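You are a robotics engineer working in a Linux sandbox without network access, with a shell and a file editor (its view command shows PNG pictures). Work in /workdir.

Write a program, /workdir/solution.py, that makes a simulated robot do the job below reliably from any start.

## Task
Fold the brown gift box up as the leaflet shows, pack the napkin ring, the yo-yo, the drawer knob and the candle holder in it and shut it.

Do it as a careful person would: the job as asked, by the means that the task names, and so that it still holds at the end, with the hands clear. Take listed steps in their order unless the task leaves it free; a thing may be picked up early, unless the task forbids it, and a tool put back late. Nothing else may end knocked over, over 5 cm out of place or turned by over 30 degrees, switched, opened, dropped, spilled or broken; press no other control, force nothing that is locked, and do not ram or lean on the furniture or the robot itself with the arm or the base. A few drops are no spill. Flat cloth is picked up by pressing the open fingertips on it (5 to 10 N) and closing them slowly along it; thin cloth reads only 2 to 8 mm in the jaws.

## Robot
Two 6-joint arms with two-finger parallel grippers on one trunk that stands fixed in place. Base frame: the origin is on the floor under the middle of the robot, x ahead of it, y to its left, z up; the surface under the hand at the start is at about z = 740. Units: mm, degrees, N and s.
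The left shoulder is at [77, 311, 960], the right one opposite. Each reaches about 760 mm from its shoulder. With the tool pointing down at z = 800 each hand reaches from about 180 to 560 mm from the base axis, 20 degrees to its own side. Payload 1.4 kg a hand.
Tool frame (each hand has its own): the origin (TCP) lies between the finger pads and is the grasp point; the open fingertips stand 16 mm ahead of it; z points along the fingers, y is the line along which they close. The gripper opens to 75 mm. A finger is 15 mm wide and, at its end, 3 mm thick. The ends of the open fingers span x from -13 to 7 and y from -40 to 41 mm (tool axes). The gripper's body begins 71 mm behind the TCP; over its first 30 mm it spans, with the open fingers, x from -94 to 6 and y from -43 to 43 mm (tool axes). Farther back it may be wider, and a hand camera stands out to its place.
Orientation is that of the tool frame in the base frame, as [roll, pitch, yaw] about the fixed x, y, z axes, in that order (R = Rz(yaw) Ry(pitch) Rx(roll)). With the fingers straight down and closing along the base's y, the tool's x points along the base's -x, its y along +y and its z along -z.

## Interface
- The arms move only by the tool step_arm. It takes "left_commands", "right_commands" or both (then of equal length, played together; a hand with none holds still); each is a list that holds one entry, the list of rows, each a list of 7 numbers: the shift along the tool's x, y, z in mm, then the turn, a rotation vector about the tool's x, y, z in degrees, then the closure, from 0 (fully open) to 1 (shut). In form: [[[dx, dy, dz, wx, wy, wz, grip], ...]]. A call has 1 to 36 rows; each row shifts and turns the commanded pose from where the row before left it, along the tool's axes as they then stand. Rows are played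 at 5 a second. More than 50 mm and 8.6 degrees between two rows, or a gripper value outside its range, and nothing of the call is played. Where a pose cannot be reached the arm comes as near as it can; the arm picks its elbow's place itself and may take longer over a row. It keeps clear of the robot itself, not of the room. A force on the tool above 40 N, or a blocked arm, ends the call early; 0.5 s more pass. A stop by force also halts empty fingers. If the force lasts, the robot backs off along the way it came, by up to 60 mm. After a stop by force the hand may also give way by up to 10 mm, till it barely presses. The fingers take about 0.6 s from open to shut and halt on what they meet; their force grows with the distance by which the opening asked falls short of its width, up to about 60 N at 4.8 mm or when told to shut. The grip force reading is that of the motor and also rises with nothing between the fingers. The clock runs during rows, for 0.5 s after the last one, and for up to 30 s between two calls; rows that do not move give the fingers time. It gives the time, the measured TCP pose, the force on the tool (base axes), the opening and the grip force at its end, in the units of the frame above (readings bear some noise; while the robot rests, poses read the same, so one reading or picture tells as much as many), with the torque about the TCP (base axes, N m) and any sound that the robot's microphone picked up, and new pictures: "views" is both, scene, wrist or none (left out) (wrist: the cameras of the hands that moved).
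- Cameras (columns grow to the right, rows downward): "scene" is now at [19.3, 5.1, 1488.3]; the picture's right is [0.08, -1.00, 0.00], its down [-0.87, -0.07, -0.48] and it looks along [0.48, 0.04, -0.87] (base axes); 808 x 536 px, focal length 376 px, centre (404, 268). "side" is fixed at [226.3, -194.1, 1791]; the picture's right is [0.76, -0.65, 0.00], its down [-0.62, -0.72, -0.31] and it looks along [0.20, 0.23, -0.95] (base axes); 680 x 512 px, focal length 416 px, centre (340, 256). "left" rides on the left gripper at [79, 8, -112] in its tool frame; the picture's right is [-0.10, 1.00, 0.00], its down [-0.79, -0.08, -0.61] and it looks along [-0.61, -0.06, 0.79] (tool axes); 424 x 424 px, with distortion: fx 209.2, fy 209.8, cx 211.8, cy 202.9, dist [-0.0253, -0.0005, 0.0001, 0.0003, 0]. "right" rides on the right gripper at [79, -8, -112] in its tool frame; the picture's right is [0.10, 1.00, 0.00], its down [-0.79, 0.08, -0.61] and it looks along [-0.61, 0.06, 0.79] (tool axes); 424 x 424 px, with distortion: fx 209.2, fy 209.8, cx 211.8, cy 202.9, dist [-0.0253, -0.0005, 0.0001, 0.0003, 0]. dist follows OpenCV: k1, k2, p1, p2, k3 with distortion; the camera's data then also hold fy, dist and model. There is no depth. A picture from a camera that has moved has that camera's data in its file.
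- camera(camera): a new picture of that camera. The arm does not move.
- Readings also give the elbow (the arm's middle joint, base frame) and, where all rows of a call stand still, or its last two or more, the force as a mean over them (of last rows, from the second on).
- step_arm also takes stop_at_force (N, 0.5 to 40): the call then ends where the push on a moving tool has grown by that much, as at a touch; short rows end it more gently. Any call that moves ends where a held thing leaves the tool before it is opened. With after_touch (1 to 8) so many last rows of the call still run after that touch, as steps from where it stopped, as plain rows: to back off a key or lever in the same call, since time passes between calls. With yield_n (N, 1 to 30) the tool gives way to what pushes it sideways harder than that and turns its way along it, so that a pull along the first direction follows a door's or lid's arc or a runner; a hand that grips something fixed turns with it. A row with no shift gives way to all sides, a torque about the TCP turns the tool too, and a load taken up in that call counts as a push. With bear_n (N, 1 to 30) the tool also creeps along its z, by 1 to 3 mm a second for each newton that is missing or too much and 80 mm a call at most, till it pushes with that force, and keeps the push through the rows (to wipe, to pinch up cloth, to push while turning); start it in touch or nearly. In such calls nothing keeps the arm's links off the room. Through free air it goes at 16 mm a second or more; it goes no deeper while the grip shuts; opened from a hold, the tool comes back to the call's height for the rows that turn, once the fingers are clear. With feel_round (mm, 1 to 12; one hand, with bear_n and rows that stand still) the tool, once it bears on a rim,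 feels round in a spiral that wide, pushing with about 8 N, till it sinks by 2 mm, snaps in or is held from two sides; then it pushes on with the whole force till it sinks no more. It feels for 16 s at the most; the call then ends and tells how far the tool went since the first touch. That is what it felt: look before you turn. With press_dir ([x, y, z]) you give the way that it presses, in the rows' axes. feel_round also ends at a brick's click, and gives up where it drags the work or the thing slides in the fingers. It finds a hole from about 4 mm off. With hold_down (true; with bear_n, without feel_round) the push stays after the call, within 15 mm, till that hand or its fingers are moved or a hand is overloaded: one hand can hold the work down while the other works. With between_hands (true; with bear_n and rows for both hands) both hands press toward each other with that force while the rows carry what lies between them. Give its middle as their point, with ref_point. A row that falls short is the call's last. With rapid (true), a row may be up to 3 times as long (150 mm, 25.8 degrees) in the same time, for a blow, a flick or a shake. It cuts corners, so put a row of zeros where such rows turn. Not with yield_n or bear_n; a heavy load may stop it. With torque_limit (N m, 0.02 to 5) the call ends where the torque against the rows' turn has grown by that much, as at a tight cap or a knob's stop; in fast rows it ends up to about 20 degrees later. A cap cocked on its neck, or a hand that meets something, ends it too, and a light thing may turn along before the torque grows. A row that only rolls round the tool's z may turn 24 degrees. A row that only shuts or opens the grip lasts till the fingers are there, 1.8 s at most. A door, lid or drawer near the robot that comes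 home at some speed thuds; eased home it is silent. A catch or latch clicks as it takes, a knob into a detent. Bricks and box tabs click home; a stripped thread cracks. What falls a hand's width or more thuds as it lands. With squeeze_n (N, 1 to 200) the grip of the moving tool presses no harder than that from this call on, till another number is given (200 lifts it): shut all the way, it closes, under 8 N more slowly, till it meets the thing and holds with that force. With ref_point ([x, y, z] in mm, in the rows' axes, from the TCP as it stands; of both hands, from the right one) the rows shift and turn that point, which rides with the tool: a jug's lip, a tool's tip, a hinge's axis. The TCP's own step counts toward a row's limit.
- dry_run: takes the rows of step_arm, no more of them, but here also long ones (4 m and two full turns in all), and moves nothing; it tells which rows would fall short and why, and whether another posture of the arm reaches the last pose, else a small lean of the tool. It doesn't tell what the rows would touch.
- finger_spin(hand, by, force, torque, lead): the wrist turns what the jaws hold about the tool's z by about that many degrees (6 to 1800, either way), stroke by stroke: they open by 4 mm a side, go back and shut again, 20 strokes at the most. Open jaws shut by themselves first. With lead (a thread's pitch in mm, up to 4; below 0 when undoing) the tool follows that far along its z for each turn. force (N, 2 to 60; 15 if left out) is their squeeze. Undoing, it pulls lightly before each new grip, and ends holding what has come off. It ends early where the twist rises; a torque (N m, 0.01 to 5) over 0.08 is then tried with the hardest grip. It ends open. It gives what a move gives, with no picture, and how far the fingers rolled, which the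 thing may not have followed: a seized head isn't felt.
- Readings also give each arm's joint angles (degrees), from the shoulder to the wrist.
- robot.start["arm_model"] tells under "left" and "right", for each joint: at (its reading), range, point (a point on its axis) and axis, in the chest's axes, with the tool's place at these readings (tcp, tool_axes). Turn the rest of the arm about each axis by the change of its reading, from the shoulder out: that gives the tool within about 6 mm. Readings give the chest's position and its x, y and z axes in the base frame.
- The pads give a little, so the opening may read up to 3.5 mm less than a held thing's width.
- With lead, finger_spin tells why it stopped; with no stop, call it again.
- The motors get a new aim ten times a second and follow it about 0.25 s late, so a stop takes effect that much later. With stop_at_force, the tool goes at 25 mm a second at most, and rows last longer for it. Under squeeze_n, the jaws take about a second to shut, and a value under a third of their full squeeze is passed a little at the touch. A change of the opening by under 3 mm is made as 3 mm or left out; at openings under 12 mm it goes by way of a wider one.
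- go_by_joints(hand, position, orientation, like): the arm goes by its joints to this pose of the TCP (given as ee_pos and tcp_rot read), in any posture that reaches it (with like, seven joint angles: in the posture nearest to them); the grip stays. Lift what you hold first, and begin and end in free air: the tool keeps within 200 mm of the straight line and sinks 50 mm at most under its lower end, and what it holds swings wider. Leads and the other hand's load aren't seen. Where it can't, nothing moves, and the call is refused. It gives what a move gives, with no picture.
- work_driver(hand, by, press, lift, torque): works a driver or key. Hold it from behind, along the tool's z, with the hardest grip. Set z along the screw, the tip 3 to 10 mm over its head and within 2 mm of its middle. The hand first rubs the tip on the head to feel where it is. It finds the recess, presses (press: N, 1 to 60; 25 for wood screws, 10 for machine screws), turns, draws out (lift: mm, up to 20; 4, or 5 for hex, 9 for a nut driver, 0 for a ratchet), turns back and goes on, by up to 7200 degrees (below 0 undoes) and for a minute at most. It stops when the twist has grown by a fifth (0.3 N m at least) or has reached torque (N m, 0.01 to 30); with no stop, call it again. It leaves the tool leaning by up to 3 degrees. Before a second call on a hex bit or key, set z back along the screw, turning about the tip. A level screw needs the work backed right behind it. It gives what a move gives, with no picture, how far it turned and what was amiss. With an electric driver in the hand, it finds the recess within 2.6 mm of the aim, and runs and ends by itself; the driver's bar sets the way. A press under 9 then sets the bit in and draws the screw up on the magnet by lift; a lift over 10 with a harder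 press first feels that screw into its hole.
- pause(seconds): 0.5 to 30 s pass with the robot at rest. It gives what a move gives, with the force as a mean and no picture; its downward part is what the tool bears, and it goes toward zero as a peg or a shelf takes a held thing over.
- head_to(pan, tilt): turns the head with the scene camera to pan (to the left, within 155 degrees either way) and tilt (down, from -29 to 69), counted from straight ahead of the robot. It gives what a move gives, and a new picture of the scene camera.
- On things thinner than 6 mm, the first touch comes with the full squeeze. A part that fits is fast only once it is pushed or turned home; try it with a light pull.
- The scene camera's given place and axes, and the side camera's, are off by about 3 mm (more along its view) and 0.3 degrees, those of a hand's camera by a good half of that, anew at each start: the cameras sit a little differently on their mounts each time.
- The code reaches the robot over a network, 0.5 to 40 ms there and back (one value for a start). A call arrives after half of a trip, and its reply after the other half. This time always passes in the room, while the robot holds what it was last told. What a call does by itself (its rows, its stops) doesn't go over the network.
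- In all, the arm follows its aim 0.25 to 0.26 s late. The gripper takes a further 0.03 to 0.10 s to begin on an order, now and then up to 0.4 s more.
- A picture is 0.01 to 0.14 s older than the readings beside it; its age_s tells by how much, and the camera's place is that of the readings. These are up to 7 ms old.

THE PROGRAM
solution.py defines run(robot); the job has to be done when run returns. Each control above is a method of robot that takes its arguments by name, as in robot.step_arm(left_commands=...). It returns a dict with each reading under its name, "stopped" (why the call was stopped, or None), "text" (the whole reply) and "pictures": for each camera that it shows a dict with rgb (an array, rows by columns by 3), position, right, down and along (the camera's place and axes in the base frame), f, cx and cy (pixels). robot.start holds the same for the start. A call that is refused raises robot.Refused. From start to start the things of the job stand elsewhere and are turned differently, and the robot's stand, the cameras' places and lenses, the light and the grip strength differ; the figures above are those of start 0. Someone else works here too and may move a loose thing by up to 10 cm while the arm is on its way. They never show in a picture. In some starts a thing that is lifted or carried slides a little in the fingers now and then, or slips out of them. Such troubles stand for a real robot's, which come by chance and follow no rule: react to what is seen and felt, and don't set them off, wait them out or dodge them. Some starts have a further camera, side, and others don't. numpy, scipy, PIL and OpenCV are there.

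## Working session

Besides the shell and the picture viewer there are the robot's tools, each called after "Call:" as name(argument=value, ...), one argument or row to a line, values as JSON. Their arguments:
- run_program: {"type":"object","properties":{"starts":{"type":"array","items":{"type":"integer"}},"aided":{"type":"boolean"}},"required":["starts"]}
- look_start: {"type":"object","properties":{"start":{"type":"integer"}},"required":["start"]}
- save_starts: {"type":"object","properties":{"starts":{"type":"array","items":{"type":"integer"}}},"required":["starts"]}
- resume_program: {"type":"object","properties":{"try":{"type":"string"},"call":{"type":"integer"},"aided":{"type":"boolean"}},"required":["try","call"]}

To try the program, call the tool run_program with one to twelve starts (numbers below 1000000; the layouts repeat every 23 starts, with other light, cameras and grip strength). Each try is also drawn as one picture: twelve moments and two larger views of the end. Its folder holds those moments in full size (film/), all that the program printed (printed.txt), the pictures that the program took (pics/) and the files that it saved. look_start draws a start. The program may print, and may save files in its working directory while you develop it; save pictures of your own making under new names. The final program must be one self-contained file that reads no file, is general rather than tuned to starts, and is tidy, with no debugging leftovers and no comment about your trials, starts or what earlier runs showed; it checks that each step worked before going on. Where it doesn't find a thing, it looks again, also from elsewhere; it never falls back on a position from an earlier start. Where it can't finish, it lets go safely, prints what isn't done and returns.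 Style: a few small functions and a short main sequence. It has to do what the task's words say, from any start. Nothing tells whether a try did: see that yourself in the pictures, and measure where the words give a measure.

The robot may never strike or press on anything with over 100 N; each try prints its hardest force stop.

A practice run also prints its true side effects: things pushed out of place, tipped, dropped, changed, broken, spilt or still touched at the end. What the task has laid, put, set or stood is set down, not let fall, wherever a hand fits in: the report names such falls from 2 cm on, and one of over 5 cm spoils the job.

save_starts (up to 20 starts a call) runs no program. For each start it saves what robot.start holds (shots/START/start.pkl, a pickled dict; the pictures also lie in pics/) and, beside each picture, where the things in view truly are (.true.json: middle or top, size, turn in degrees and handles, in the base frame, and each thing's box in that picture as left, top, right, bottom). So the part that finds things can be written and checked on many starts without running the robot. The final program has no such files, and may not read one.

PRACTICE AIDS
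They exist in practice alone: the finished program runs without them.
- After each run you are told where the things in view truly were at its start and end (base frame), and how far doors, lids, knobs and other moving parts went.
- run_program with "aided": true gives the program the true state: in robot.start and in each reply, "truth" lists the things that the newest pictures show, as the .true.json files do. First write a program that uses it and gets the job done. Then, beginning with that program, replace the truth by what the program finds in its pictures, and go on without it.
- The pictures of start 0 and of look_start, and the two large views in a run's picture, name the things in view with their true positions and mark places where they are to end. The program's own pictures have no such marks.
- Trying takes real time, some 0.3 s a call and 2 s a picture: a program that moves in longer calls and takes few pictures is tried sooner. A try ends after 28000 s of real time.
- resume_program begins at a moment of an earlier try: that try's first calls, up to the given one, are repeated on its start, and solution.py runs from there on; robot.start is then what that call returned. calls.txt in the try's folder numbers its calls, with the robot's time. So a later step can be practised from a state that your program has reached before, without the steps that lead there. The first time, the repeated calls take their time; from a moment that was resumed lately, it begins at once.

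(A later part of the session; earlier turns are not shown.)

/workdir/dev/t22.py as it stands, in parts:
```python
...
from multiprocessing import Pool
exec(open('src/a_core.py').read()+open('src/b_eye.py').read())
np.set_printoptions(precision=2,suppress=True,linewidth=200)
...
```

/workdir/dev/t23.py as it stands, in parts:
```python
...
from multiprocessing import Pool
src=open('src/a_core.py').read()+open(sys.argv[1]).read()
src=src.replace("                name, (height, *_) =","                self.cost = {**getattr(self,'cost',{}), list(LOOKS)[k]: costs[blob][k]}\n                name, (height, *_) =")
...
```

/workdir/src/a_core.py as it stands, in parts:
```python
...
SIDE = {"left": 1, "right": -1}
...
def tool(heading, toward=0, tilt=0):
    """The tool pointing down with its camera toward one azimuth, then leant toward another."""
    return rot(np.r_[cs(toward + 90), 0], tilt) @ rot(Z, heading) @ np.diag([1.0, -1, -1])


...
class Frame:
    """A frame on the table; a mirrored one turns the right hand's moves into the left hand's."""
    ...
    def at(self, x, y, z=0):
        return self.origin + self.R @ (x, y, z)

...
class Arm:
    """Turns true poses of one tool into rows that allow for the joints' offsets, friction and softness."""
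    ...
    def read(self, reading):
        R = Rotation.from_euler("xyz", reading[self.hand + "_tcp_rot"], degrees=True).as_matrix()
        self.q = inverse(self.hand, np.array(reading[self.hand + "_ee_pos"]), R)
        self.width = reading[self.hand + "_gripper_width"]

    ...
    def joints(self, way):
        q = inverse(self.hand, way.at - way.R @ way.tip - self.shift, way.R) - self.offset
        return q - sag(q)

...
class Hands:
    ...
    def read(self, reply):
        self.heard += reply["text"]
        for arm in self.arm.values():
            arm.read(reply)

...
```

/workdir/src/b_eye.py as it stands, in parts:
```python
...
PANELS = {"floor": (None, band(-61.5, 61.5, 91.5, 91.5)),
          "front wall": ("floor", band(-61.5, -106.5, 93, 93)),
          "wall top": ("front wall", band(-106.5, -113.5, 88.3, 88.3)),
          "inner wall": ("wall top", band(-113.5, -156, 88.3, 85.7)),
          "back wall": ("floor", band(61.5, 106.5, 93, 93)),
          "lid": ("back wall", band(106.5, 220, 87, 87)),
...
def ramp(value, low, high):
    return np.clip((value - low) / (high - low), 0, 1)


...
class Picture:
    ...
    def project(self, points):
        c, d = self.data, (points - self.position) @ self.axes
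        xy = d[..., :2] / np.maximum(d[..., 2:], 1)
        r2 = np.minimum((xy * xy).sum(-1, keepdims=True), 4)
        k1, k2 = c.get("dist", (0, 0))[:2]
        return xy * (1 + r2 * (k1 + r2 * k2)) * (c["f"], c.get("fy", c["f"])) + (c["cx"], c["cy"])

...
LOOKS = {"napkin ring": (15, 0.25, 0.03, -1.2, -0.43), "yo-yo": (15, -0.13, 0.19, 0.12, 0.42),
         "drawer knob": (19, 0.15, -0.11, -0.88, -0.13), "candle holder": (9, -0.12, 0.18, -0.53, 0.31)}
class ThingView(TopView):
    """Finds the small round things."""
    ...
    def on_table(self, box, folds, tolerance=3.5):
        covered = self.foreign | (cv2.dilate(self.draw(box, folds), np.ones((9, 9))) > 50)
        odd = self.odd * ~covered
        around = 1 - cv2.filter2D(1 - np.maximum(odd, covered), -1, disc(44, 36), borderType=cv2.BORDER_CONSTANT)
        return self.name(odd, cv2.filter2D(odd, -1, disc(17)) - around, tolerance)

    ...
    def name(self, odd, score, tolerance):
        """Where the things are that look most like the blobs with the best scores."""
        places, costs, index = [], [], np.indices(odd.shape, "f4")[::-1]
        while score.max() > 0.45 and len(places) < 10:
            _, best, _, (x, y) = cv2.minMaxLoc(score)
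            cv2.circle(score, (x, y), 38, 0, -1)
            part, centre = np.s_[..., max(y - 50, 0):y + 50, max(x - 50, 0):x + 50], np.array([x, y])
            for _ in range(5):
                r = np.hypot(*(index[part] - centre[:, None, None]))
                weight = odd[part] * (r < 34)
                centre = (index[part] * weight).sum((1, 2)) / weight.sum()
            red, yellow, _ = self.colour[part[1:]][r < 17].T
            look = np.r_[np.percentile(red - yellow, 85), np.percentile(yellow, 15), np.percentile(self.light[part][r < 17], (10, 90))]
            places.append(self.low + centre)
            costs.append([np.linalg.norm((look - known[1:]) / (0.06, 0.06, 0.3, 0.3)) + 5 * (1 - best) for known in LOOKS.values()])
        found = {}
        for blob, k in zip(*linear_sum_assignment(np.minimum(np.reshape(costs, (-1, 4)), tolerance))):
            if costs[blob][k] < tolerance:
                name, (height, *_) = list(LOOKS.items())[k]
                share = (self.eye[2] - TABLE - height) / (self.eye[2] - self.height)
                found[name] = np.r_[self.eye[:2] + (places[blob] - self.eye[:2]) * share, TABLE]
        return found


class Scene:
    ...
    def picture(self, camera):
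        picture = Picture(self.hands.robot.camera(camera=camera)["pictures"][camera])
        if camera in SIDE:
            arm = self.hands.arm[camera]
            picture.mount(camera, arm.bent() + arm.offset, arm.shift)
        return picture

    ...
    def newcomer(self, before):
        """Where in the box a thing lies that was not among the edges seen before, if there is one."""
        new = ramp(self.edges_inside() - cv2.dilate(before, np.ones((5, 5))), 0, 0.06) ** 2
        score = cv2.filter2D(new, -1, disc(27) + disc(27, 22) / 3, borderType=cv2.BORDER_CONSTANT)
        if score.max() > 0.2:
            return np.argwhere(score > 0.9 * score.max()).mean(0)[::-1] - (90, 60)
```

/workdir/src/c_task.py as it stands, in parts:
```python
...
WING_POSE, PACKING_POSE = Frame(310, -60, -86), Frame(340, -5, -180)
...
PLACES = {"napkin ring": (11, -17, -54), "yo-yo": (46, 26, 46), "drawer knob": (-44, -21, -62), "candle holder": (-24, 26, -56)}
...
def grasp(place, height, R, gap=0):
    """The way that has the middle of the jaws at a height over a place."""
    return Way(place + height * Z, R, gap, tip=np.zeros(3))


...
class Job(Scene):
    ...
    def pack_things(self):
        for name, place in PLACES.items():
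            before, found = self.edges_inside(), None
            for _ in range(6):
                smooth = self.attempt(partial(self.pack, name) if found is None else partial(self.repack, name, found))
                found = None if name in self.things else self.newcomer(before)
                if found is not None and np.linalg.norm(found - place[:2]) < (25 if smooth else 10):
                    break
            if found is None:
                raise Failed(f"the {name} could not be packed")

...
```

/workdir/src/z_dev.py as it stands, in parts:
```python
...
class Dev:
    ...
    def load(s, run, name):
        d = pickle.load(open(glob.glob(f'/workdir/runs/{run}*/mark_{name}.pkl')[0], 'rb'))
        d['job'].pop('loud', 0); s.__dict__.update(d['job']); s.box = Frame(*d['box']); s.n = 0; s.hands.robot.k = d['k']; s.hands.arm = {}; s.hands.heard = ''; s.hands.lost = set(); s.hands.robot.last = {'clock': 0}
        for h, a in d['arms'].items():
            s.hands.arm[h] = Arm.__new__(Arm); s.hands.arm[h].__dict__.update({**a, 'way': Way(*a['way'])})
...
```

Call:
run_program(
  starts=[21,0,1,9,13,14],
  aided=true,
)

```text
start 21: the program ran to its end; ended at 1046 s after 565 calls; force stops 0; side effects: none; picture: runs/111_start21/film.png
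truly, at the start (base frame, mm): brown gift box middle [390.0, -171.0, 741.0], turned -105.0 degrees; napkin ring middle [578.0, 11.0, 754.0], turned 1.0 degrees; brown gift box inside top [391.0, -172.0, 743.0], turned -105.0 degrees; yo-yo middle [322.0, 119.0, 754.0], turned -9.0 degrees; drawer knob middle [320.0, -382.0, 753.0], turned -176.0 degrees; candle holder middle [575.0, -422.0, 753.0], turned -13.0 degrees; brown gift box right front ear middle [276.0, -259.0, 741.0], turned to -0.0 degrees (shut 90.0, open 0.0); brown gift box left front ear middle [336.0, -39.0, 741.0], turned to -0.0 degrees (shut 90.0, open 0.0); brown gift box right side middle [360.0, -282.0, 741.0], turned to 0.0 degrees (shut 90.0, open 0.0); brown gift box inner wall middle [259.0, -136.0, 741.0], turned to -0.0 degrees (shut 90.0, open 0.0); brown gift box wall top middle [284.0, -142.0, 741.0], turned to -0.0 degrees (shut 90.0, open 0.0); brown gift box front wall middle [308.0, -149.0, 741.0], turned to -0.0 degrees (shut 90.0, open 0.0); brown gift box left side middle [420.0, -61.0, 741.0], turned to 0.0 degrees (shut 90.0, open 0.0); brown gift box right back ear middle [441.0, -303.0, 741.0], turned to 0.0 degrees (shut 90.0, open 0.0); brown gift box back wall middle [471.0, -193.0, 741.0], turned to -0.0 degrees (shut 90.0, open 0.0); brown gift box left back ear middle [500.0, -83.0, 741.0], turned to 0.0 degrees (shut 90.0, open 0.0)
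truly, at the end (base frame, mm): brown gift box middle [338.0, -6.0, 741.0], turned -179.0 degrees; napkin ring middle [322.0, 15.0, 757.0], turned -27.0 degrees; brown gift box inside top [338.0, -8.0, 743.0], turned -179.0 degrees; yo-yo middle [287.0, -29.0, 757.0], turned 37.0 degrees; drawer knob middle [382.0, 11.0, 756.0], turned 125.0 degrees; candle holder middle [575.0, -422.0, 753.0], turned -13.0 degrees; brown gift box lid flap middle [344.0, -223.0, 805.0], turned to 58.2 degrees (shut 90.0, open 0.0); brown gift box right lid wing middle [258.0, -165.0, 788.0], turned to 98.7 degrees (shut 90.0, open 0.0); brown gift box lid middle [342.0, -165.0, 771.0], turned to 0.0 degrees (shut 90.0, open 0.0); brown gift box left lid wing middle [426.0, -160.0, 788.0], turned to 98.9 degrees (shut 90.0, open 0.0); brown gift box back wall middle [340.0, -89.0, 748.0], turned to 17.0 degrees (shut 90.0, open 0.0); brown gift box wall top middle [337.0, 53.0, 787.0], turned to 82.8 degrees (shut 90.0, open 0.0); brown gift box right back ear middle [273.0, -66.0, 764.0], turned to 89.3 degrees (shut 90.0, open 0.0); brown gift box front wall middle [336.0, 56.0, 764.0], turned to 89.4 degrees (shut 90.0, open 0.0); brown gift box right front ear middle [273.0, 51.0, 765.0], turned to 89.6 degrees (shut 90.0, open 0.0); brown gift box left back ear middle [406.0, -66.0, 764.0], turned to 81.3 degrees (shut 90.0, open 0.0)
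truly, parts that move: brown gift box right front ear turns from 90 (shut) to 0 (open) degrees: -0 at the start, -16.3 to 164.2 on the way, 89.6 at the end; brown gift box left front ear turns from 90 (shut) to 0 (open) degrees: -0 at the start, -14.5 to 163.7 on the way, 89.6 at the end; brown gift box right side turns from 90 (shut) to 0 (open) degrees: 0 at the start, -0.1 to 142.1 on the way, 88.8 at the end; brown gift box inner wall turns from 90 (shut) to 0 (open) degrees: -0 at the start, -0 to 108.8 on the way, 96.3 at the end; brown gift box wall top turns from 90 (shut) to 0 (open) degrees: -0 at the start, -0 to 83 on the way, 82.8 at the end; brown gift box front wall turns from 90 (shut) to 0 (open) degrees: -0 at the start, -0 to 89.9 on the way, 89.4 at the end; brown gift box left side turns from 90 (shut) to 0 (open) degrees: 0 at the start, -0.1 to 141.5 on the way, 89.1 at the end; brown gift box right back ear turns from 90 (shut) to 0 (open) degrees: 0 at the start, -16.3 to 168.5 on the way, 89.3 at the end
Trouble: a thing is no longer where it was
Trouble: a thing is no longer where it was
Trouble: a thing is no longer where it was
Trouble: a thing is no longer where it was
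Trouble: a thing is no longer where it was

start 0: the program ran to its end; ended at 1116 s after 595 calls; force stops 0; side effects: none; picture: runs/111_start0/film.png
truly, at the start (base frame, mm): brown gift box middle [464.0, 7.0, 741.0], turned -107.0 degrees; napkin ring middle [530.0, 198.0, 754.0], turned 26.0 degrees; brown gift box inside top [465.0, 7.0, 743.0], turned -107.0 degrees; yo-yo middle [494.0, 307.0, 754.0], turned -94.0 degrees; drawer knob middle [302.0, -273.0, 753.0], turned 10.0 degrees; candle holder middle [458.0, -277.0, 753.0], turned 16.0 degrees; brown gift box right front ear middle [347.0, -76.0, 741.0], turned to -0.0 degrees (shut 90.0, open 0.0); brown gift box right side middle [430.0, -102.0, 741.0], turned to 0.0 degrees (shut 90.0, open 0.0); brown gift box wall top middle [359.0, 40.0, 741.0], turned to -0.0 degrees (shut 90.0, open 0.0); brown gift box inner wall middle [334.0, 47.0, 741.0], turned to 0.0 degrees (shut 90.0, open 0.0); brown gift box front wall middle [383.0, 32.0, 741.0], turned to -0.0 degrees (shut 90.0, open 0.0); brown gift box right back ear middle [510.0, -126.0, 741.0], turned to 0.0 degrees (shut 90.0, open 0.0); brown gift box back wall middle [544.0, -18.0, 741.0], turned to -0.0 degrees (shut 90.0, open 0.0); brown gift box right lid wing middle [592.0, -141.0, 741.0], turned to 0.0 degrees (shut 90.0, open 0.0); brown gift box left front ear middle [414.0, 142.0, 741.0], turned to -0.0 degrees (shut 90.0, open 0.0); brown gift box left side middle [497.0, 116.0, 741.0], turned to 0.0 degrees (shut 90.0, open 0.0)
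truly, at the end (base frame, mm): brown gift box middle [339.0, -7.0, 741.0], turned -179.0 degrees; napkin ring middle [326.0, 9.0, 757.0], turned -18.0 degrees; brown gift box inside top [339.0, -9.0, 743.0], turned -179.0 degrees; yo-yo middle [288.0, -30.0, 757.0], turned -46.0 degrees; drawer knob middle [380.0, 13.0, 756.0], turned -50.0 degrees; candle holder middle [364.0, -35.0, 756.0], turned -39.0 degrees; brown gift box back wall middle [340.0, -70.0, 764.0], turned to 87.1 degrees (shut 90.0, open 0.0); brown gift box right back ear middle [274.0, -66.0, 764.0], turned to 89.3 degrees (shut 90.0, open 0.0); brown gift box wall top middle [339.0, 52.0, 786.0], turned to 90.9 degrees (shut 90.0, open 0.0); brown gift box front wall middle [339.0, 55.0, 764.0], turned to 89.3 degrees (shut 90.0, open 0.0); brown gift box left back ear middle [406.0, -65.0, 764.0], turned to 89.3 degrees (shut 90.0, open 0.0); brown gift box inner wall middle [339.0, 48.0, 764.0], turned to 88.2 degrees (shut 90.0, open 0.0); brown gift box lid flap middle [339.0, 43.0, 771.0], turned to 87.8 degrees (shut 90.0, open 0.0); brown gift box left front ear middle [402.0, 52.0, 764.0], turned to 89.6 degrees (shut 90.0, open 0.0); brown gift box lid middle [339.0, -14.0, 788.0], turned to 91.4 degrees (shut 90.0, open 0.0); brown gift box right lid wing middle [254.0, -12.0, 772.0], turned to 96.9 degrees (shut 90.0, open 0.0)
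truly, parts that move: brown gift box right front ear turns from 90 (shut) to 0 (open) degrees: -0 at the start, -10.5 to 162.2 on the way, 89.6 at the end; brown gift box right side turns from 90 (shut) to 0 (open) degrees: 0 at the start, -0.1 to 139.5 on the way, 89.3 at the end; brown gift box wall top turns from 90 (shut) to 0 (open) degrees: -0 at the start, -0 to 97.7 on the way, 90.9 at the end; brown gift box inner wall turns from 90 (shut) to 0 (open) degrees: 0 at the start, 0 to 109.3 on the way, 88.2 at the end; brown gift box front wall turns from 90 (shut) to 0 (open) degrees: -0 at the start, -0 to 90.6 on the way, 89.3 at the end; brown gift box right back ear turns from 90 (shut) to 0 (open) degrees: 0 at the start, -10.5 to 169.2 on the way, 89.3 at the end; brown gift box back wall turns from 90 (shut) to 0 (open) degrees: -0 at the start, -0.2 to 90.6 on the way, 87.1 at the end; brown gift box right lid wing turns from 90 (shut) to 0 (open) degrees: 0 at the start, 0 to 172 on the way, 96.9 at the end
Trouble: a thing is no longer where it was

start 1: the program ran to its end; ended at 1224 s after 657 calls; force stops 0; side effects: none; picture: runs/111_start1/film.png
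truly, at the start (base frame, mm): brown gift box middle [315.0, -69.0, 741.0], turned -80.0 degrees; napkin ring middle [374.0, 238.0, 754.0], turned -19.0 degrees; brown gift box inside top [317.0, -69.0, 743.0], turned -80.0 degrees; yo-yo middle [262.0, 174.0, 754.0], turned 93.0 degrees; drawer knob middle [336.0, -310.0, 753.0], turned 1.0 degrees; candle holder middle [253.0, -388.0, 753.0], turned -74.0 degrees; brown gift box right side middle [335.0, -182.0, 741.0], turned to 0.0 degrees (shut 90.0, open 0.0); brown gift box right back ear middle [418.0, -167.0, 741.0], turned to 0.0 degrees (shut 90.0, open 0.0); brown gift box right front ear middle [250.0, -197.0, 741.0], turned to -0.0 degrees (shut 90.0, open 0.0); brown gift box left side middle [295.0, 43.0, 741.0], turned to 0.0 degrees (shut 90.0, open 0.0); brown gift box left front ear middle [210.0, 28.0, 741.0], turned to -0.0 degrees (shut 90.0, open 0.0); brown gift box left back ear middle [378.0, 57.0, 741.0], turned to 0.0 degrees (shut 90.0, open 0.0); brown gift box right lid wing middle [497.0, -142.0, 741.0], turned to 0.0 degrees (shut 90.0, open 0.0); brown gift box front wall middle [232.0, -84.0, 741.0], turned to -0.0 degrees (shut 90.0, open 0.0); brown gift box wall top middle [207.0, -89.0, 741.0], turned to -0.0 degrees (shut 90.0, open 0.0); brown gift box inner wall middle [182.0, -93.0, 741.0], turned to 0.0 degrees (shut 90.0, open 0.0)
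truly, at the end (base frame, mm): brown gift box middle [343.0, 3.0, 741.0], turned 180.0 degrees; napkin ring middle [333.0, 21.0, 757.0], turned -74.0 degrees; brown gift box inside top [343.0, 1.0, 743.0], turned 180.0 degrees; yo-yo middle [296.0, -19.0, 757.0], turned 139.0 degrees; drawer knob middle [387.0, 26.0, 756.0], turned -61.0 degrees; candle holder middle [367.0, -21.0, 756.0], turned -135.0 degrees; brown gift box wall top middle [344.0, 61.0, 787.0], turned to 83.4 degrees (shut 90.0, open 0.0); box leaflet middle [650.0, 249.0, 873.0], turned -85.0 degrees; brown gift box front wall middle [344.0, 64.0, 764.0], turned to 89.4 degrees (shut 90.0, open 0.0); brown gift box right front ear middle [281.0, 62.0, 764.0], turned to 89.6 degrees (shut 90.0, open 0.0); brown gift box lid flap middle [344.0, 53.0, 776.0], turned to 89.4 degrees (shut 90.0, open 0.0); brown gift box inner wall middle [344.0, 57.0, 765.0], turned to 95.7 degrees (shut 90.0, open 0.0); brown gift box back wall middle [343.0, -60.0, 764.0], turned to 86.9 degrees (shut 90.0, open 0.0); brown gift box right back ear middle [277.0, -55.0, 764.0], turned to 89.3 degrees (shut 90.0, open 0.0); brown gift box left front ear middle [407.0, 61.0, 764.0], turned to 89.6 degrees (shut 90.0, open 0.0); brown gift box left back ear middle [409.0, -56.0, 764.0], turned to 89.3 degrees (shut 90.0, open 0.0)
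truly, parts that move: brown gift box right side turns from 90 (shut) to 0 (open) degrees: 0 at the start, -0.1 to 143.4 on the way, 89.2 at the end; brown gift box right back ear turns from 90 (shut) to 0 (open) degrees: 0 at the start, -19.6 to 167 on the way, 89.3 at the end; brown gift box right front ear turns from 90 (shut) to 0 (open) degrees: -0 at the start, -19.7 to 161.7 on the way, 89.6 at the end; brown gift box left side turns from 90 (shut) to 0 (open) degrees: 0 at the start, -0.1 to 142.1 on the way, 89.2 at the end; brown gift box left front ear turns from 90 (shut) to 0 (open) degrees: -0 at the start, -16.1 to 165 on the way, 89.6 at the end; brown gift box left back ear turns from 90 (shut) to 0 (open) degrees: 0 at the start, -16.1 to 168.6 on the way, 89.3 at the end; brown gift box right lid wing turns from 90 (shut) to 0 (open) degrees: 0 at the start, 0 to 172 on the way, 97 at the end; brown gift box front wall turns from 90 (shut) to 0 (open) degrees: -0 at the start, -0 to 90.5 on the way, 89.4 at the end
Trouble: an arm was stopped

start 9: the program ran to its end; ended at 1146 s after 611 calls; force stops 0; side effects: none; picture: runs/111_start9/film.png
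truly, at the start (base frame, mm): brown gift box middle [408.0, -135.0, 741.0], turned -64.0 degrees; napkin ring middle [454.0, 169.0, 754.0], turned 12.0 degrees; brown gift box inside top [409.0, -134.0, 743.0], turned -64.0 degrees; yo-yo middle [358.0, 172.0, 754.0], turned 93.0 degrees; drawer knob middle [327.0, -356.0, 753.0], turned -112.0 degrees; candle holder middle [425.0, -428.0, 753.0], turned -164.0 degrees; brown gift box right front ear middle [379.0, -276.0, 741.0], turned to -0.0 degrees (shut 90.0, open 0.0); brown gift box left front ear middle [280.0, -70.0, 741.0], turned to -0.0 degrees (shut 90.0, open 0.0); brown gift box left side middle [358.0, -32.0, 741.0], turned to 0.0 degrees (shut 90.0, open 0.0); brown gift box right side middle [457.0, -238.0, 741.0], turned to 0.0 degrees (shut 90.0, open 0.0); brown gift box wall top middle [309.0, -183.0, 741.0], turned to -0.0 degrees (shut 90.0, open 0.0); brown gift box inner wall middle [286.0, -194.0, 741.0], turned to 0.0 degrees (shut 90.0, open 0.0); brown gift box front wall middle [332.0, -172.0, 741.0], turned to -0.0 degrees (shut 90.0, open 0.0); brown gift box left back ear middle [433.0, 4.0, 741.0], turned to 0.0 degrees (shut 90.0, open 0.0); brown gift box right back ear middle [533.0, -201.0, 741.0], turned to 0.0 degrees (shut 90.0, open 0.0); brown gift box back wall middle [484.0, -98.0, 741.0], turned to -0.0 degrees (shut 90.0, open 0.0)
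truly, at the end (base frame, mm): brown gift box middle [340.0, -5.0, 741.0], turned -179.0 degrees; napkin ring middle [323.0, 13.0, 757.0], turned -42.0 degrees; brown gift box inside top [340.0, -7.0, 743.0], turned -179.0 degrees; yo-yo middle [291.0, -31.0, 757.0], turned 142.0 degrees; drawer knob middle [382.0, 17.0, 756.0], turned -173.0 degrees; candle holder middle [361.0, -35.0, 756.0], turned 140.0 degrees; brown gift box wall top middle [338.0, 53.0, 787.0], turned to 90.3 degrees (shut 90.0, open 0.0); brown gift box back wall middle [341.0, -68.0, 764.0], turned to 86.8 degrees (shut 90.0, open 0.0); brown gift box front wall middle [338.0, 57.0, 764.0], turned to 89.3 degrees (shut 90.0, open 0.0); brown gift box right back ear middle [275.0, -65.0, 764.0], turned to 89.3 degrees (shut 90.0, open 0.0); brown gift box lid flap middle [339.0, 45.0, 777.0], turned to 89.7 degrees (shut 90.0, open 0.0); brown gift box inner wall middle [339.0, 50.0, 764.0], turned to 88.8 degrees (shut 90.0, open 0.0); brown gift box left front ear middle [402.0, 55.0, 764.0], turned to 89.6 degrees (shut 90.0, open 0.0); brown gift box left back ear middle [407.0, -62.0, 764.0], turned to 89.3 degrees (shut 90.0, open 0.0); brown gift box lid middle [340.0, -13.0, 791.0], turned to 88.8 degrees (shut 90.0, open 0.0); box leaflet middle [711.0, 282.0, 873.0], turned -74.0 degrees
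truly, parts that move: brown gift box right front ear turns from 90 (shut) to 0 (open) degrees: -0 at the start, -11.5 to 160.6 on the way, 89.6 at the end; brown gift box left front ear turns from 90 (shut) to 0 (open) degrees: -0 at the start, -15.9 to 163 on the way, 89.6 at the end; brown gift box left side turns from 90 (shut) to 0 (open) degrees: 0 at the start, -0.1 to 142 on the way, 89.4 at the end; brown gift box right side turns from 90 (shut) to 0 (open) degrees: 0 at the start, -0.1 to 140.1 on the way, 89.3 at the end; brown gift box wall top turns from 90 (shut) to 0 (open) degrees: -0 at the start, -0 to 94.4 on the way, 90.3 at the end; brown gift box inner wall turns from 90 (shut) to 0 (open) degrees: 0 at the start, 0 to 109.3 on the way, 88.8 at the end; brown gift box front wall turns from 90 (shut) to 0 (open) degrees: -0 at the start, -0 to 90.6 on the way, 89.3 at the end; brown gift box left back ear turns from 90 (shut) to 0 (open) degrees: 0 at the start, -15.8 to 170 on the way, 89.3 at the end

start 13: the program ran to its end; ended at 1167 s after 615 calls; force stops 0; side effects: none; picture: runs/111_start13/film.png
truly, at the start (base frame, mm): brown gift box middle [426.0, -241.0, 741.0], turned 86.0 degrees; napkin ring middle [550.0, -31.0, 754.0], turned 88.0 degrees; brown gift box inside top [425.0, -241.0, 743.0], turned 86.0 degrees; yo-yo middle [536.0, 98.0, 754.0], turned 177.0 degrees; drawer knob middle [673.0, -316.0, 753.0], turned 163.0 degrees; candle holder middle [380.0, -446.0, 753.0], turned -84.0 degrees; brown gift box left lid wing middle [253.0, -331.0, 741.0], turned to 0.0 degrees (shut 90.0, open 0.0); brown gift box left back ear middle [334.0, -348.0, 741.0], turned to 0.0 degrees (shut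 90.0, open 0.0); brown gift box lid middle [264.0, -228.0, 741.0], turned to -0.0 degrees (shut 90.0, open 0.0); brown gift box back wall middle [342.0, -234.0, 741.0], turned to -0.0 degrees (shut 90.0, open 0.0); brown gift box left side middle [418.0, -355.0, 741.0], turned to 0.0 degrees (shut 90.0, open 0.0); brown gift box lid flap middle [189.0, -223.0, 741.0], turned to -0.0 degrees (shut 90.0, open 0.0); brown gift box right lid wing middle [269.0, -125.0, 741.0], turned to 0.0 degrees (shut 90.0, open 0.0); brown gift box left front ear middle [504.0, -361.0, 741.0], turned to -0.0 degrees (shut 90.0, open 0.0); brown gift box right back ear middle [352.0, -121.0, 741.0], turned to 0.0 degrees (shut 90.0, open 0.0); brown gift box front wall middle [510.0, -247.0, 741.0], turned to -0.0 degrees (shut 90.0, open 0.0)
truly, at the end (base frame, mm): brown gift box middle [340.0, -6.0, 741.0], turned -179.0 degrees; napkin ring middle [323.0, 15.0, 757.0], turned 68.0 degrees; brown gift box inside top [340.0, -8.0, 743.0], turned -179.0 degrees; yo-yo middle [293.0, -36.0, 757.0], turned -114.0 degrees; drawer knob middle [383.0, 15.0, 756.0], turned 19.0 degrees; candle holder middle [380.0, -446.0, 753.0], turned -84.0 degrees; brown gift box lid flap middle [343.0, -227.0, 803.0], turned to 49.1 degrees (shut 90.0, open 0.0); brown gift box right lid wing middle [257.0, -164.0, 787.0], turned to 96.7 degrees (shut 90.0, open 0.0); brown gift box lid middle [342.0, -165.0, 770.0], turned to -0.0 degrees (shut 90.0, open 0.0); brown gift box left lid wing middle [426.0, -162.0, 787.0], turned to 98.7 degrees (shut 90.0, open 0.0); brown gift box back wall middle [341.0, -90.0, 748.0], turned to 16.5 degrees (shut 90.0, open 0.0); brown gift box wall top middle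 [339.0, 52.0, 787.0], turned to 88.2 degrees (shut 90.0, open 0.0); brown gift box right back ear middle [274.0, -66.0, 764.0], turned to 87.8 degrees (shut 90.0, open 0.0); brown gift box front wall middle [339.0, 56.0, 764.0], turned to 89.3 degrees (shut 90.0, open 0.0); brown gift box right front ear middle [276.0, 51.0, 764.0], turned to 89.6 degrees (shut 90.0, open 0.0); brown gift box inner wall middle [339.0, 48.0, 765.0], turned to 90.9 degrees (shut 90.0, open 0.0)
truly, parts that move: brown gift box left lid wing turns from 90 (shut) to 0 (open) degrees: 0 at the start, 0 to 171.8 on the way, 98.7 at the end; brown gift box left back ear turns from 90 (shut) to 0 (open) degrees: 0 at the start, -27.8 to 162.2 on the way, 84.6 at the end; brown gift box lid turns from 90 (shut) to 0 (open) degrees: -0 at the start, -0.6 to 6.6 on the way, -0 at the end; brown gift box back wall turns from 90 (shut) to 0 (open) degrees: -0 at the start, -0.2 to 29.3 on the way, 16.5 at the end; brown gift box left side turns from 90 (shut) to 0 (open) degrees: 0 at the start, -0.1 to 146.4 on the way, 90.1 at the end; brown gift box lid flap turns from 90 (shut) to 0 (open) degrees: -0 at the start, -0 to 90.3 on the way, 49.1 at the end; brown gift box right lid wing turns from 90 (shut) to 0 (open) degrees: 0 at the start, 0 to 172 on the way, 96.7 at the end; brown gift box left front ear turns from 90 (shut) to 0 (open) degrees: -0 at the start, -27.8 to 161.5 on the way, 89.6 at the end
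Trouble: a thing is no longer where it was
Trouble: a thing is no longer where it was
Trouble: a thing is no longer where it was
Trouble: a thing is no longer where it was
Trouble: a thing is no longer where it was

start 14: the program ran to its end; ended at 1195 s after 636 calls; force stops 0; side effects: none; picture: runs/111_start14/film.png
truly, at the start (base frame, mm): brown gift box middle [387.0, -31.0, 741.0], turned -119.0 degrees; napkin ring middle [293.0, -229.0, 754.0], turned -51.0 degrees; brown gift box inside top [389.0, -32.0, 743.0], turned -119.0 degrees; yo-yo middle [253.0, 168.0, 754.0], turned -18.0 degrees; drawer knob middle [326.0, -345.0, 753.0], turned 6.0 degrees; candle holder middle [450.0, -303.0, 753.0], turned 127.0 degrees; brown gift box inner wall middle [269.0, 35.0, 741.0], turned to 0.0 degrees (shut 90.0, open 0.0); brown gift box wall top middle [291.0, 23.0, 741.0], turned to -0.0 degrees (shut 90.0, open 0.0); brown gift box front wall middle [314.0, 10.0, 741.0], turned to -0.0 degrees (shut 90.0, open 0.0); brown gift box right back ear middle [405.0, -171.0, 741.0], turned to 0.0 degrees (shut 90.0, open 0.0); brown gift box right side middle [332.0, -130.0, 741.0], turned to 0.0 degrees (shut 90.0, open 0.0); brown gift box right front ear middle [256.0, -88.0, 741.0], turned to -0.0 degrees (shut 90.0, open 0.0); brown gift box left front ear middle [367.0, 111.0, 741.0], turned to -0.0 degrees (shut 90.0, open 0.0); brown gift box right lid wing middle [482.0, -202.0, 741.0], turned to 0.0 degrees (shut 90.0, open 0.0); brown gift box left side middle [443.0, 69.0, 741.0], turned to 0.0 degrees (shut 90.0, open 0.0); brown gift box back wall middle [461.0, -72.0, 741.0], turned to -0.0 degrees (shut 90.0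, open 0.0)
truly, at the end (base frame, mm): brown gift box middle [336.0, -4.0, 741.0], turned -179.0 degrees; napkin ring middle [325.0, 11.0, 757.0], turned -105.0 degrees; brown gift box inside top [336.0, -6.0, 743.0], turned -179.0 degrees; yo-yo middle [290.0, -25.0, 757.0], turned 30.0 degrees; drawer knob middle [378.0, 17.0, 756.0], turned -53.0 degrees; brown gift box back wall middle [337.0, -67.0, 764.0], turned to 87.2 degrees (shut 90.0, open 0.0); brown gift box wall top middle [335.0, 54.0, 787.0], turned to 88.3 degrees (shut 90.0, open 0.0); brown gift box right back ear middle [270.0, -63.0, 764.0], turned to 89.3 degrees (shut 90.0, open 0.0); brown gift box front wall middle [335.0, 58.0, 764.0], turned to 89.3 degrees (shut 90.0, open 0.0); brown gift box right front ear middle [272.0, 53.0, 764.0], turned to 89.6 degrees (shut 90.0, open 0.0); brown gift box inner wall middle [335.0, 50.0, 765.0], turned to 90.8 degrees (shut 90.0, open 0.0); brown gift box left back ear middle [403.0, -62.0, 764.0], turned to 89.3 degrees (shut 90.0, open 0.0); brown gift box lid flap middle [335.0, 46.0, 768.0], turned to 86.7 degrees (shut 90.0, open 0.0); brown gift box lid middle [336.0, -11.0, 786.0], turned to 92.8 degrees (shut 90.0, open 0.0); box leaflet middle [721.0, 294.0, 873.0], turned -74.0 degrees; brown gift box right lid wing middle [251.0, -10.0, 770.0], turned to 97.8 degrees (shut 90.0, open 0.0)
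truly, parts that move: brown gift box inner wall turns from 90 (shut) to 0 (open) degrees: 0 at the start, 0 to 107.9 on the way, 90.8 at the end; brown gift box wall top turns from 90 (shut) to 0 (open) degrees: -0 at the start, -0 to 97.1 on the way, 88.3 at the end; brown gift box front wall turns from 90 (shut) to 0 (open) degrees: -0 at the start, -0 to 89.9 on the way, 89.3 at the end; brown gift box right back ear turns from 90 (shut) to 0 (open) degrees: 0 at the start, -8.2 to 166.7 on the way, 89.3 at the end; brown gift box right side turns from 90 (shut) to 0 (open) degrees: 0 at the start, -0.1 to 138.5 on the way, 89.1 at the end; brown gift box right front ear turns from 90 (shut) to 0 (open) degrees: -0 at the start, -8.3 to 161.1 on the way, 89.6 at the end; brown gift box left front ear turns from 90 (shut) to 0 (open) degrees: -0 at the start, -12.7 to 161.8 on the way, 89.6 at the end; brown gift box right lid wing turns from 90 (shut) to 0 (open) degrees: 0 at the start, 0 to 172 on the way, 97.8 at the end
```

```bash
cd /workdir; ./sm.py 111 | cut -c1-2600; for s in 21 13 0; do cat runs/111_start$s/printed.txt | tail -4; done
```

```text
111_start0 #0 (-2.3 2.9 0.2) | c24 park candle TROUBLE a thing is no longer where it was | c31 park candle w33 | c52 park ring tilt 10 w43 | c74 park knob w34 | c95 slide | c134 cr_side L #30 LS=10 | c150 cr_side R #31 RS=12/11 | c166 side L #32 LS=80 | c199 side R #33 RS=78/79 | c230 ears L #34 LS=69 LBE=90 LFE=90/88 | c250 ears R #35 RS=64/65 RBE=90/91 RFE=86/85 | c270 cr_end 1 #36 BW=20/19 | c282 carry | c293 cr_end -1 #38 FW=21/22 | c305 roll_front click #39 FW=88/89 | c351 carry | c362 wing L crank 27-4:3 27-3:4 27-2:5 29-2:6 33-2:6 42-2:6 51-2:6 56-3:7 64-3:7 79-2:6 104+5:4 127+7:3 147-1:2 165-1:1 180-1:1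 183-0:1 183+0:1 #41 LW=91 | c394 wing R #42 RW=100/98 | c429 carry | c441 lid_flap #44 F=57/59 | c469 pack ring w43 in [14 -15] | c490 pack yo-yo w50 in [50 24] | c511 pack knob w34 in [-43 -18] | c532 pack candle w33 in [-21 30] | c553 shut #53 BW=87/87 LID=96/91 F=59/88 

111_start1 #0 (0.1 1.4 0.5) | c24 park candle tilt 10 w50 | c45 park ring w42 | c66 park yo-yo tilt 10 w50 | c87 park knob w34 | c108 slide | c147 cr_side L #30 LS=14 | c163 cr_side R #31 RS=14/11 | c179 side L #32 LS=81 | c212 side R crank 20+6:3 27+7:3 31+7:4 38+5:4 52+1:3 63-3:3 73-4:3 83-1:3 95+1:3 106+1:2 116+1:2 127+0:2 136+0:2 140+1:3 142+1:3 144+1:4 145+1:5 146+1:6 #33 RS=83/83 | c244 ears L #34 LS=69 LBE=87 LFE=91/88 | c263 ears R #35 RS=73/71 RBE=91/89 RFE=90/87 | c283 cr_end 1 #36 BW=20/19 | c295 carry | c306 cr_end -1 #38 FW=19/20 | c318 roll_front click #39 FW=89/89 | c362 carry | c373 wing L crank 27-1:3 29+0:4 31+1:5 37+1:5 47+1:5 54+1:5 58-2:6 59-2:6 63-2:7 75-0:7 115+17:3 131-18:2 144+0:2 151+5:2 177-3:1 185-2:1 185-1:1 #41 LW=37 | c405 wing L #42 LW=90 | c441 wing R #43 RW=99/98 | c475 carry | c487 lid_flap #45 F=64/62 | c516 pack ring w42 in [12 -17] | c535 pack yo-yo w50 in [46 23] | c555 pack knob w34 TEXT ['move_thing', 'pack'] ['right hand out of reach, approached as far as the arm can: row 27 (row 27: joint 4 at its end (1 is at the shoulder); short by 13.0 mm and 1.0 degrees)'] 1057 r move_thing<pack [-148 -23 75] e [2 -2 -12] F [2 0 1] w34.0 STOP hover error r [9 -1 5] hover error r [9 -1 5] TROUBLE an arm was stopped | c578 pack knob w34 in [-43 -28] | c599 pack candle w33 in [-18 25] | c620 shut #56 BW=87/87 LID=90 F=67/89 

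111_start13 #0 (-0.1 -0.7 -0.3) | c24 park knob tilt 40 w34 | c45 park ring tilt 30 w42 | c67 park yo-yo tilt 20 w50 | c89 slide | c105 slide | c124 slide | c143 slide | c182 cr_side L #31 LS=11 | c198 cr_side R #32 RS=13/11 | c214 side L #33 LS=85 LFE=0/-10 | c248 side R #34 LFE=0/-10 RS=77/77 | c280 ears L #35 LS=77 LBE=85 LFE=90/87 | c300 ears R #36 RS=67/66 RBE=87/89 RFE=88/85 | c320 cr_end 1 #37 BW=18/19 | c332 carry | c343 cr_end -1 #39 FW=23/23 | c355 roll_front click #40 FW=89/89 | c397 carry | c408 wing L #42 LW=91 | c442 wing R #43 RW=98/97 | c478 carry | c490 lid_flap #45 F=51/49 | c518 pack ring w42 in [17 -20] | c539 pack yo-yo w50 in [46 30] | c560 pack knob w34 #51 !DK [278 502]/[383.0, 15.0, 756.0] | c580 pack knob TROUBLE a thing is no longer where it was #53 !DK [277 503]/[383.0, 15.0, 756.0] | c587 pack knob TROUBLE a thing is no longer where it was #55 !DK [279 502]/[383.0, 15.0, 756.0] | c594 pack knob TROUBLE a thing is no longer where it was #57 !DK [277 502]/[383.0, 15.0, 756.0] | c601 pack knob TROUBLE a thing is no longer where it was #59 !DK [279 502]/[383.0, 15.0, 756.0] | c608 pack knob TROUBLE a thing is no longer where it was #61 !DK [280 502]/[383.0, 15.0, 756.0] FAILED the drawer knob could not be packed ['script'] 

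111_start14 #0 (0.7 0.2 -0.0) | c24 park candle w33 | c46 park ring w42 | c68 park yo-yo tilt 10 w50 | c90 park knob w34 | c112 slide | c151 cr_side L #30 LS=15 | c167 cr_side R #31 RS=15/11 | c183 side L #32 LS=81 | c215 side R #33 RS=79/79 | c247 ears L #34 LS=69 LBE=83 LFE=89/84 | c267 ears R #35 RS=67/66 RBE=84/90 RFE=89/84 | c287 cr_end 1 #36 BW=19/18 | c299 carry | c310 cr_end -1 #38 FW=21/22 | c322 roll_front click #39 FW=89/89 | c365 carry | c376 wing L #41 LW=90 | c412 wing R crank 27-3:3 27-3:4 29-2:5 31-2:6 35-1:6 42-1:6 52-2:6 96+13:2 111+6:2 130-9:1 158-4:1 170+2:1 185+1:1 185+0:1 185+0:1 #42 RW=27/31 | c442 wing R #43 RW=101/99 | c477 carry | c489 lid_flap #45 F=60/57 | c518 pack ring w42 in [12 -14] | c539 pack yo-yo w50 in [44 22] | c560 pack knob w34 in [-43 -19] | c581 pack candle w32 in [-17 29] | c602 shut #54 BW=88/87 LID=95/93 F=61/87 

111_start21 #0 (-3.1 0.8 -0.3) | c24 park ring tilt 40 w42 | c46 park yo-yo w49 | c68 park knob w34 | c89 slide | c128 cr_side L #28 LS=10 | c144 cr_side R #29 RS=13/11 | c160 side L #30 LS=81 | c193 side R #31 RS=81/81 | c226 ears L #32 LS=67 LBE=89 LFE=87/85 | c246 ears R #33 RS=69/68 RBE=90/90 RFE=88/88 | c266 cr_end 1 #34 BW=20/19 | c278 carry | c289 cr_end -1 #36 FW=21/22 | c301 roll_front click #37 FW=88/89 | c344 carry | c355 wing L #39 LW=90 | c391 wing R #40 RW=100/99 | c426 carry | c438 lid_flap #42 F=60/58 | c467 pack ring w42 in [16 -20] | c488 pack yo-yo w49 in [50 23] | c509 pack knob w34 #48 !DK [277 506]/[382.0, 11.0, 756.0] | c530 pack knob TROUBLE a thing is no longer where it was #50 !DK [276 506]/[382.0, 11.0, 756.0] | c537 pack knob TROUBLE a thing is no longer where it was #52 !DK [276 507]/[382.0, 11.0, 756.0] | c544 pack knob TROUBLE a thing is no longer where it was #54 !DK [278 507]/[382.0,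 11.0, 756.0] | c551 pack knob TROUBLE a thing is no longer where it was #56 !DK [277 507]/[382.0, 11.0, 756.0] | c558 pack knob TROUBLE a thing is no longer where it was #58 !DK [278 506]/[382.0, 11.0, 756.0] FAILED the drawer knob could not be packed ['script'] 

111_start9 #0 (-1.1 1.9 -0.5) | c24 park ring w42 | c46 park yo-yo w50 | c68 park knob w34 | c89 slide | c108 slide | c147 cr_side L #29 LS=18 | c163 cr_side R #30 RS=8/12 | c179 side L #31 LS=85 | c211 side R #32 RS=81/79 | c242 ears L #33 LS=73 LBE=89 LFE=90/87 | c262 ears R #34 RS=71/68 RBE=90/89 RFE=88/86 | c282 cr_end 1 #35 BW=18/19 | c294 carry | c305 cr_end -1 #37 FW=22/22 | c316 roll_front click #38 FW=88/89 | c359 carry | c369 wing L crank 27-3:3 27-2:4 27-2:5 29-2:6 34-1:6 44-1:6 51-2:6 57-2:7 66-2:7 82-1:6 106+3:4 112-7:5 119-6:5 130-5:5 139-4:5 151-2:4 162-1:4 176-0:3 183+0:4 183+0:4 #40 LW=90 | c404 wing R #41 RW=101/98 | c440 carry | c452 lid_flap #43 F=64/56 | c480 pack ring w42 in [17 -19] | c501 pack yo-yo w50 in [48 25] | c522 pack knob w34 in [-44 -20] | c543 pack candle w33 in [-15 29] | c564 shut #52 (1.9 -4.5 0.4)BW=93/87 LID=92/89 F=63/90 

Trouble: a thing is no longer where it was
Trouble: a thing is no longer where it was
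Trouble: a thing is no longer where it was
Trouble: a thing is no longer where it was
Trouble: a thing is no longer where it was
Trouble: a thing is no longer where it was
Trouble: a thing is no longer where it was
Trouble: a thing is no longer where it was
Trouble: a thing is no longer where it was
```

```bash
cd /workdir; cat > dev/t24.py <<'E'
import sys,pickle,glob,numpy as np,cv2
src=open('src/a_core.py').read()+open('src/b_eye.py').read()
src=src.replace("            places.append(self.low + centre)","            places.append(self.low + centre); print(places[-1], round(best,2), look)")
src=src.replace("        found = {}\n","        found = {}; print(np.array(costs))\n")
exec(src)
np.set_printoptions(precision=2,suppress=True)
ims=[]
for f in sys.argv[1:]:
    d=pickle.load(open(f,'rb')); t=d['truth']; t=t['things'] if isinstance(t,dict) else t
    T={x['name'].replace('brown gift box ', '').replace('brown gift ', '').replace('lid wing', 'wing').replace('lid flap', 'flap'): x for x in t}
    p=Picture(d['pictures']['scene']); b=T['box']; box=Frame(*b['centre'][:2],b['yaw'])
    folds={n:round(T.get(n,{}).get('now',0)) for n in list(PANELS)[1:]}
    v=ThingView(p); s=v.on_table(box,folds); print(s)
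    im=d['pictures']['scene']['rgb'][...,::-1].copy()
    for n,c in s.items(): cv2.circle(im,tuple(int(x) for x in p.project(c+14*Z)),18,(0,0,255),1)
    ims.append(im[60:460])
cv2.imwrite('v/m.png',np.vstack(ims))
E
python3 dev/t24.py runs/111_start13/snap051_scene.pkl runs/111_start21/snap048_scene.pkl
```

```text
[ 376.69 -443.83] 1.0 [-0.11  0.17 -0.33  0.36]
[279.37 505.84] 0.84 [ 0.04 -0.08 -0.46 -0.2 ]
[443.64 502.69] 0.61 [ 0.05 -0.07 -1.22 -0.88]
[ 418.43 -543.84] 0.5 [ 0.07 -0.13 -1.12 -0.16]
[730.29 354.11] 0.49 [-0.08  0.18 -0.02  0.  ]
[754.94  58.71] 0.47 [-0.04  0.07 -0.14  0.01]
[[ 7.57  1.58  6.83  0.73]
 [ 5.49  6.92  3.09  6.27]
 [ 5.98 10.13  5.23  8.79]
 [ 6.72 10.26  4.17  9.06]
 [ 9.91  4.25  9.36  4.66]
 [ 8.79  5.61  7.65  5.43]]
{'candle holder': array([ 379.16, -446.85,  740.  ]), 'drawer knob': array([277.57, 502.36, 740.  ])}
[ 567.39 -417.93] 1.0 [-0.13  0.2  -0.4   0.21]
[278.33 509.74] 0.78 [ 0.04 -0.09 -0.45 -0.15]
[240.67 508.08] 0.59 [ 0.02 -0.1  -0.36  0.44]
[559.84 510.57] 0.55 [ 0.04 -0.08 -0.53 -0.32]
[754.43 357.56] 0.49 [-0.1   0.2  -0.01  0.01]
[[ 7.78  1.88  7.3   0.7 ]
 [ 5.9   7.11  3.44  6.48]
 [ 8.02  7.78  5.41  7.38]
 [ 6.79  8.5   4.55  7.75]
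 [10.33  4.11  9.87  4.64]]
{'candle holder': array([ 571.16, -420.76,  740.  ]), 'drawer knob': array([276.54, 506.23, 740.  ])}
```

View /workdir/v/m.png

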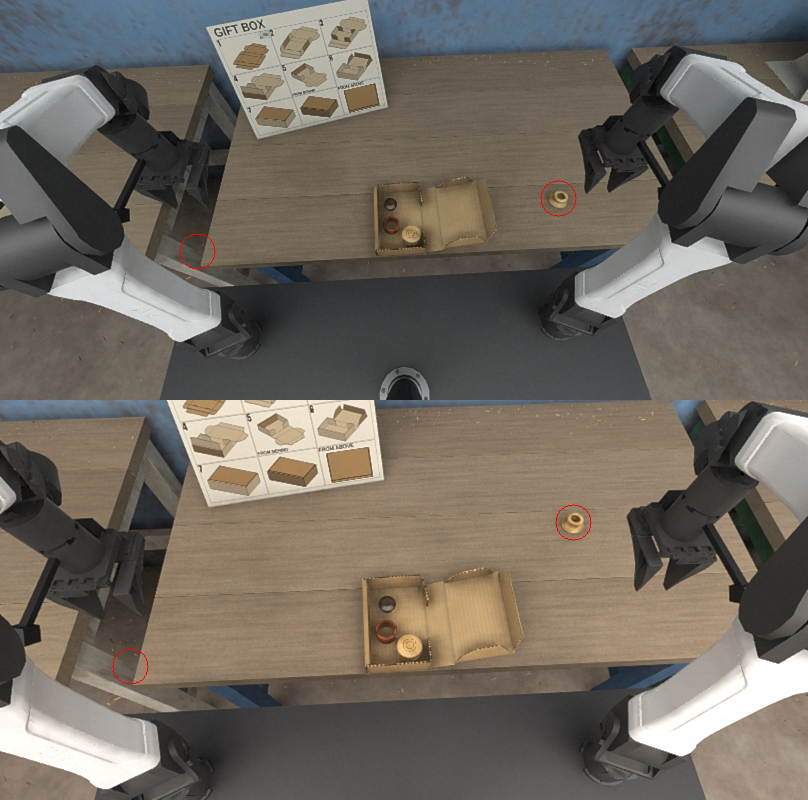

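```bash
cd /workdir; python3 - <<'E'
s=open('src/b_eye.py').read()
s=s.replace('''            costs.append([np.linalg.norm((look - known[1:]) / (0.06, 0.06, 0.3, 0.3)) + 5 * (1 - best) for known in LOOKS.values()])
''','''            doubt = 5 * (1 - best) + 1.5 * ramp(abs(places[-1][1]), 430, 490)  # the floor shows past the table's ends
            costs.append([np.linalg.norm((look - known[1:]) / (0.055, 0.06, 0.3, 0.3)) + doubt for known in LOOKS.values()])
''')
open('src/b_eye.py','w').write(s)
s=open('src/c_task.py').read()
s=s.replace("found = None if name in self.things else self.newcomer(before)","found = self.newcomer(before) if smooth or name not in self.things else None")
open('src/c_task.py','w').write(s)
E
cat > dev/t25.py <<'E'
import pickle,numpy as np
exec(open('src/a_core.py').read()+open('src/b_eye.py').read()+open('src/c_task.py').read())
np.set_printoptions(precision=0,suppress=True,linewidth=200)
st=pickle.load(open('shots/1/start.pkl','rb'))
for hand in SIDE:
  arm=Arm(hand,st); box=PACKING_POSE
  for n,(x,y,h) in PLACES.items():
    R=box.R@tool(h)
    pts=[(x,-125)] if hand=='left' else [(-150,330),(-150,150),(-150,y),(-135,y),(-120,y)]
    print(hand,n,[(p,[int(arm.joints(grasp(box.at(*p),z,R))[3]) for z in (64,87)]) for p in pts+[(x,y)]])
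    print('    ',[arm.joints(grasp(box.at(*p),87,R)) for p in (pts[-1],(x,y))])
E
python3 dev/t25.py; grep calib runs/111_*/log.txt | cut -c1-120 | awk 'NR%4==3||NR%4==0'
```

```text
left napkin ring [((11, -125), [42, 46]), ((11, -17), [52, 56])]
     [array([ 36.,  28., 105.,  47.,  90., -18.]), array([48., 42., 80., 56., 90., -6.])]
left yo-yo [((46, -125), [35, 41]), ((46, 26), [46, 50])]
     [array([ 29.,  17., 122.,  41.,  90.,  75.]), array([49., 35., 94., 51., 90., 95.])]
left drawer knob [((-44, -125), [47, 51]), ((-44, -21), [59, 63])]
     [array([ 32.,  36.,  91.,  52.,  90., -30.]), array([ 43.,  51.,  65.,  63.,  90., -19.])]
left candle holder [((-24, -125), [45, 49]), ((-24, 26), [64, 68])]
     [array([ 33.,  33.,  96.,  50.,  90., -23.]), array([48., 57., 54., 69., 90., -8.])]
right napkin ring [((-150, 330), [56, 60]), ((-150, 150), [58, 62]), ((-150, -17), [85, 88]), ((-135, -17), [74, 80]), ((-120, -17), [69, 73]), ((11, -17), [47, 51])]
     [array([33., 62., 43., 74., 90., 87.]), array([43., 35., 92., 51., 90., 97.])]
right yo-yo [((-150, 330), [56, 60]), ((-150, 150), [64, 68]), ((-150, 26), [85, 87]), ((-135, 26), [85, 87]), ((-120, 26), [78, 88]), ((46, 26), [46, 50])]
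     [array([ 35.,  77.,  13.,  88.,  90., -11.]), array([49., 35., 94., 51., 90.,  3.])]
right drawer knob [((-150, 330), [55, 59]), ((-150, 150), [57, 61]), ((-150, -21), [83, 88]), ((-135, -21), [72, 77]), ((-120, -21), [67, 72]), ((-44, -21), [53, 57])]
     [array([33., 61., 46., 72., 90., 95.]), array([ 39.,  43.,  78.,  57.,  90., 101.])]
right candle holder [((-150, 330), [56, 60]), ((-150, 150), [58, 62]), ((-150, 26), [70, 74]), ((-135, 26), [65, 69]), ((-120, 26), [61, 66]), ((-24, 26), [46, 51])]
     [array([29., 54., 59., 66., 90., 85.]), array([35., 35., 93., 51., 90., 91.])]
runs/111_start0/log.txt:   calib l [224, 217, 182, 233] [-0.4, 0.0, -0.8, -0.0, -0.2, 1.0] [-3.  3.  1.]
runs/111_start0/log.txt:   calib r [176, 194, 171, 221] [0.3, -0.4, -0.3, -0.7, 0.1, 0.2] [ 0. -2.  1.]
runs/111_start1/log.txt:   calib l [212, 217, 171, 238] [-1.8, 0.6, -1.2, 2.2, -3.9, 1.6] [ 6.  6. -3.]
runs/111_start1/log.txt:   calib r [196, 197, 162, 247] [0.6, -1.0, 0.6, -0.3, 1.6, -1.5] [ 3. -0. -1.]
runs/111_start13/log.txt:   calib l [233, 223, 175, 249] [-0.9, -0.3, -0.1, -3.6, -0.8, -3.4] [-18.  -1.   4.]
runs/111_start13/log.txt:   calib r [195, 225, 175, 238] [0.4, -1.8, 1.9, -3.0, -0.4, -0.9] [-1. -0. -1.]
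runs/111_start14/log.txt:   calib l [182, 185, 144, 230] [-0.6, 0.6, -0.9, 2.5, -2.4, 0.1] [13.  4.  1.]
runs/111_start14/log.txt:   calib r [155, 161, 127, 211] [-0.3, -0.8, 0.2, -1.3, -0.7, 1.6] [-2. -3. -0.]
runs/111_start21/log.txt:   calib l [227, 196, 167, 239] [1.3, 0.1, -1.4, -1.5, 2.5, 0.3] [-6.  3. -0.]
runs/111_start21/log.txt:   calib r [169, 211, 170, 234] [0.8, -0.5, -0.3, 0.7, 2.0, -0.3] [ 3.  1. -1.]
runs/111_start9/log.txt:   calib l [222, 225, 182, 252] [0.8, 0.5, -1.9, -1.9, 1.6, -2.5] [-7.  3. -0.]
runs/111_start9/log.txt:   calib r [208, 191, 160, 241] [-1.2, -1.3, 1.0, -0.6, -2.5, 1.3] [ 2. -0. -1.]
```

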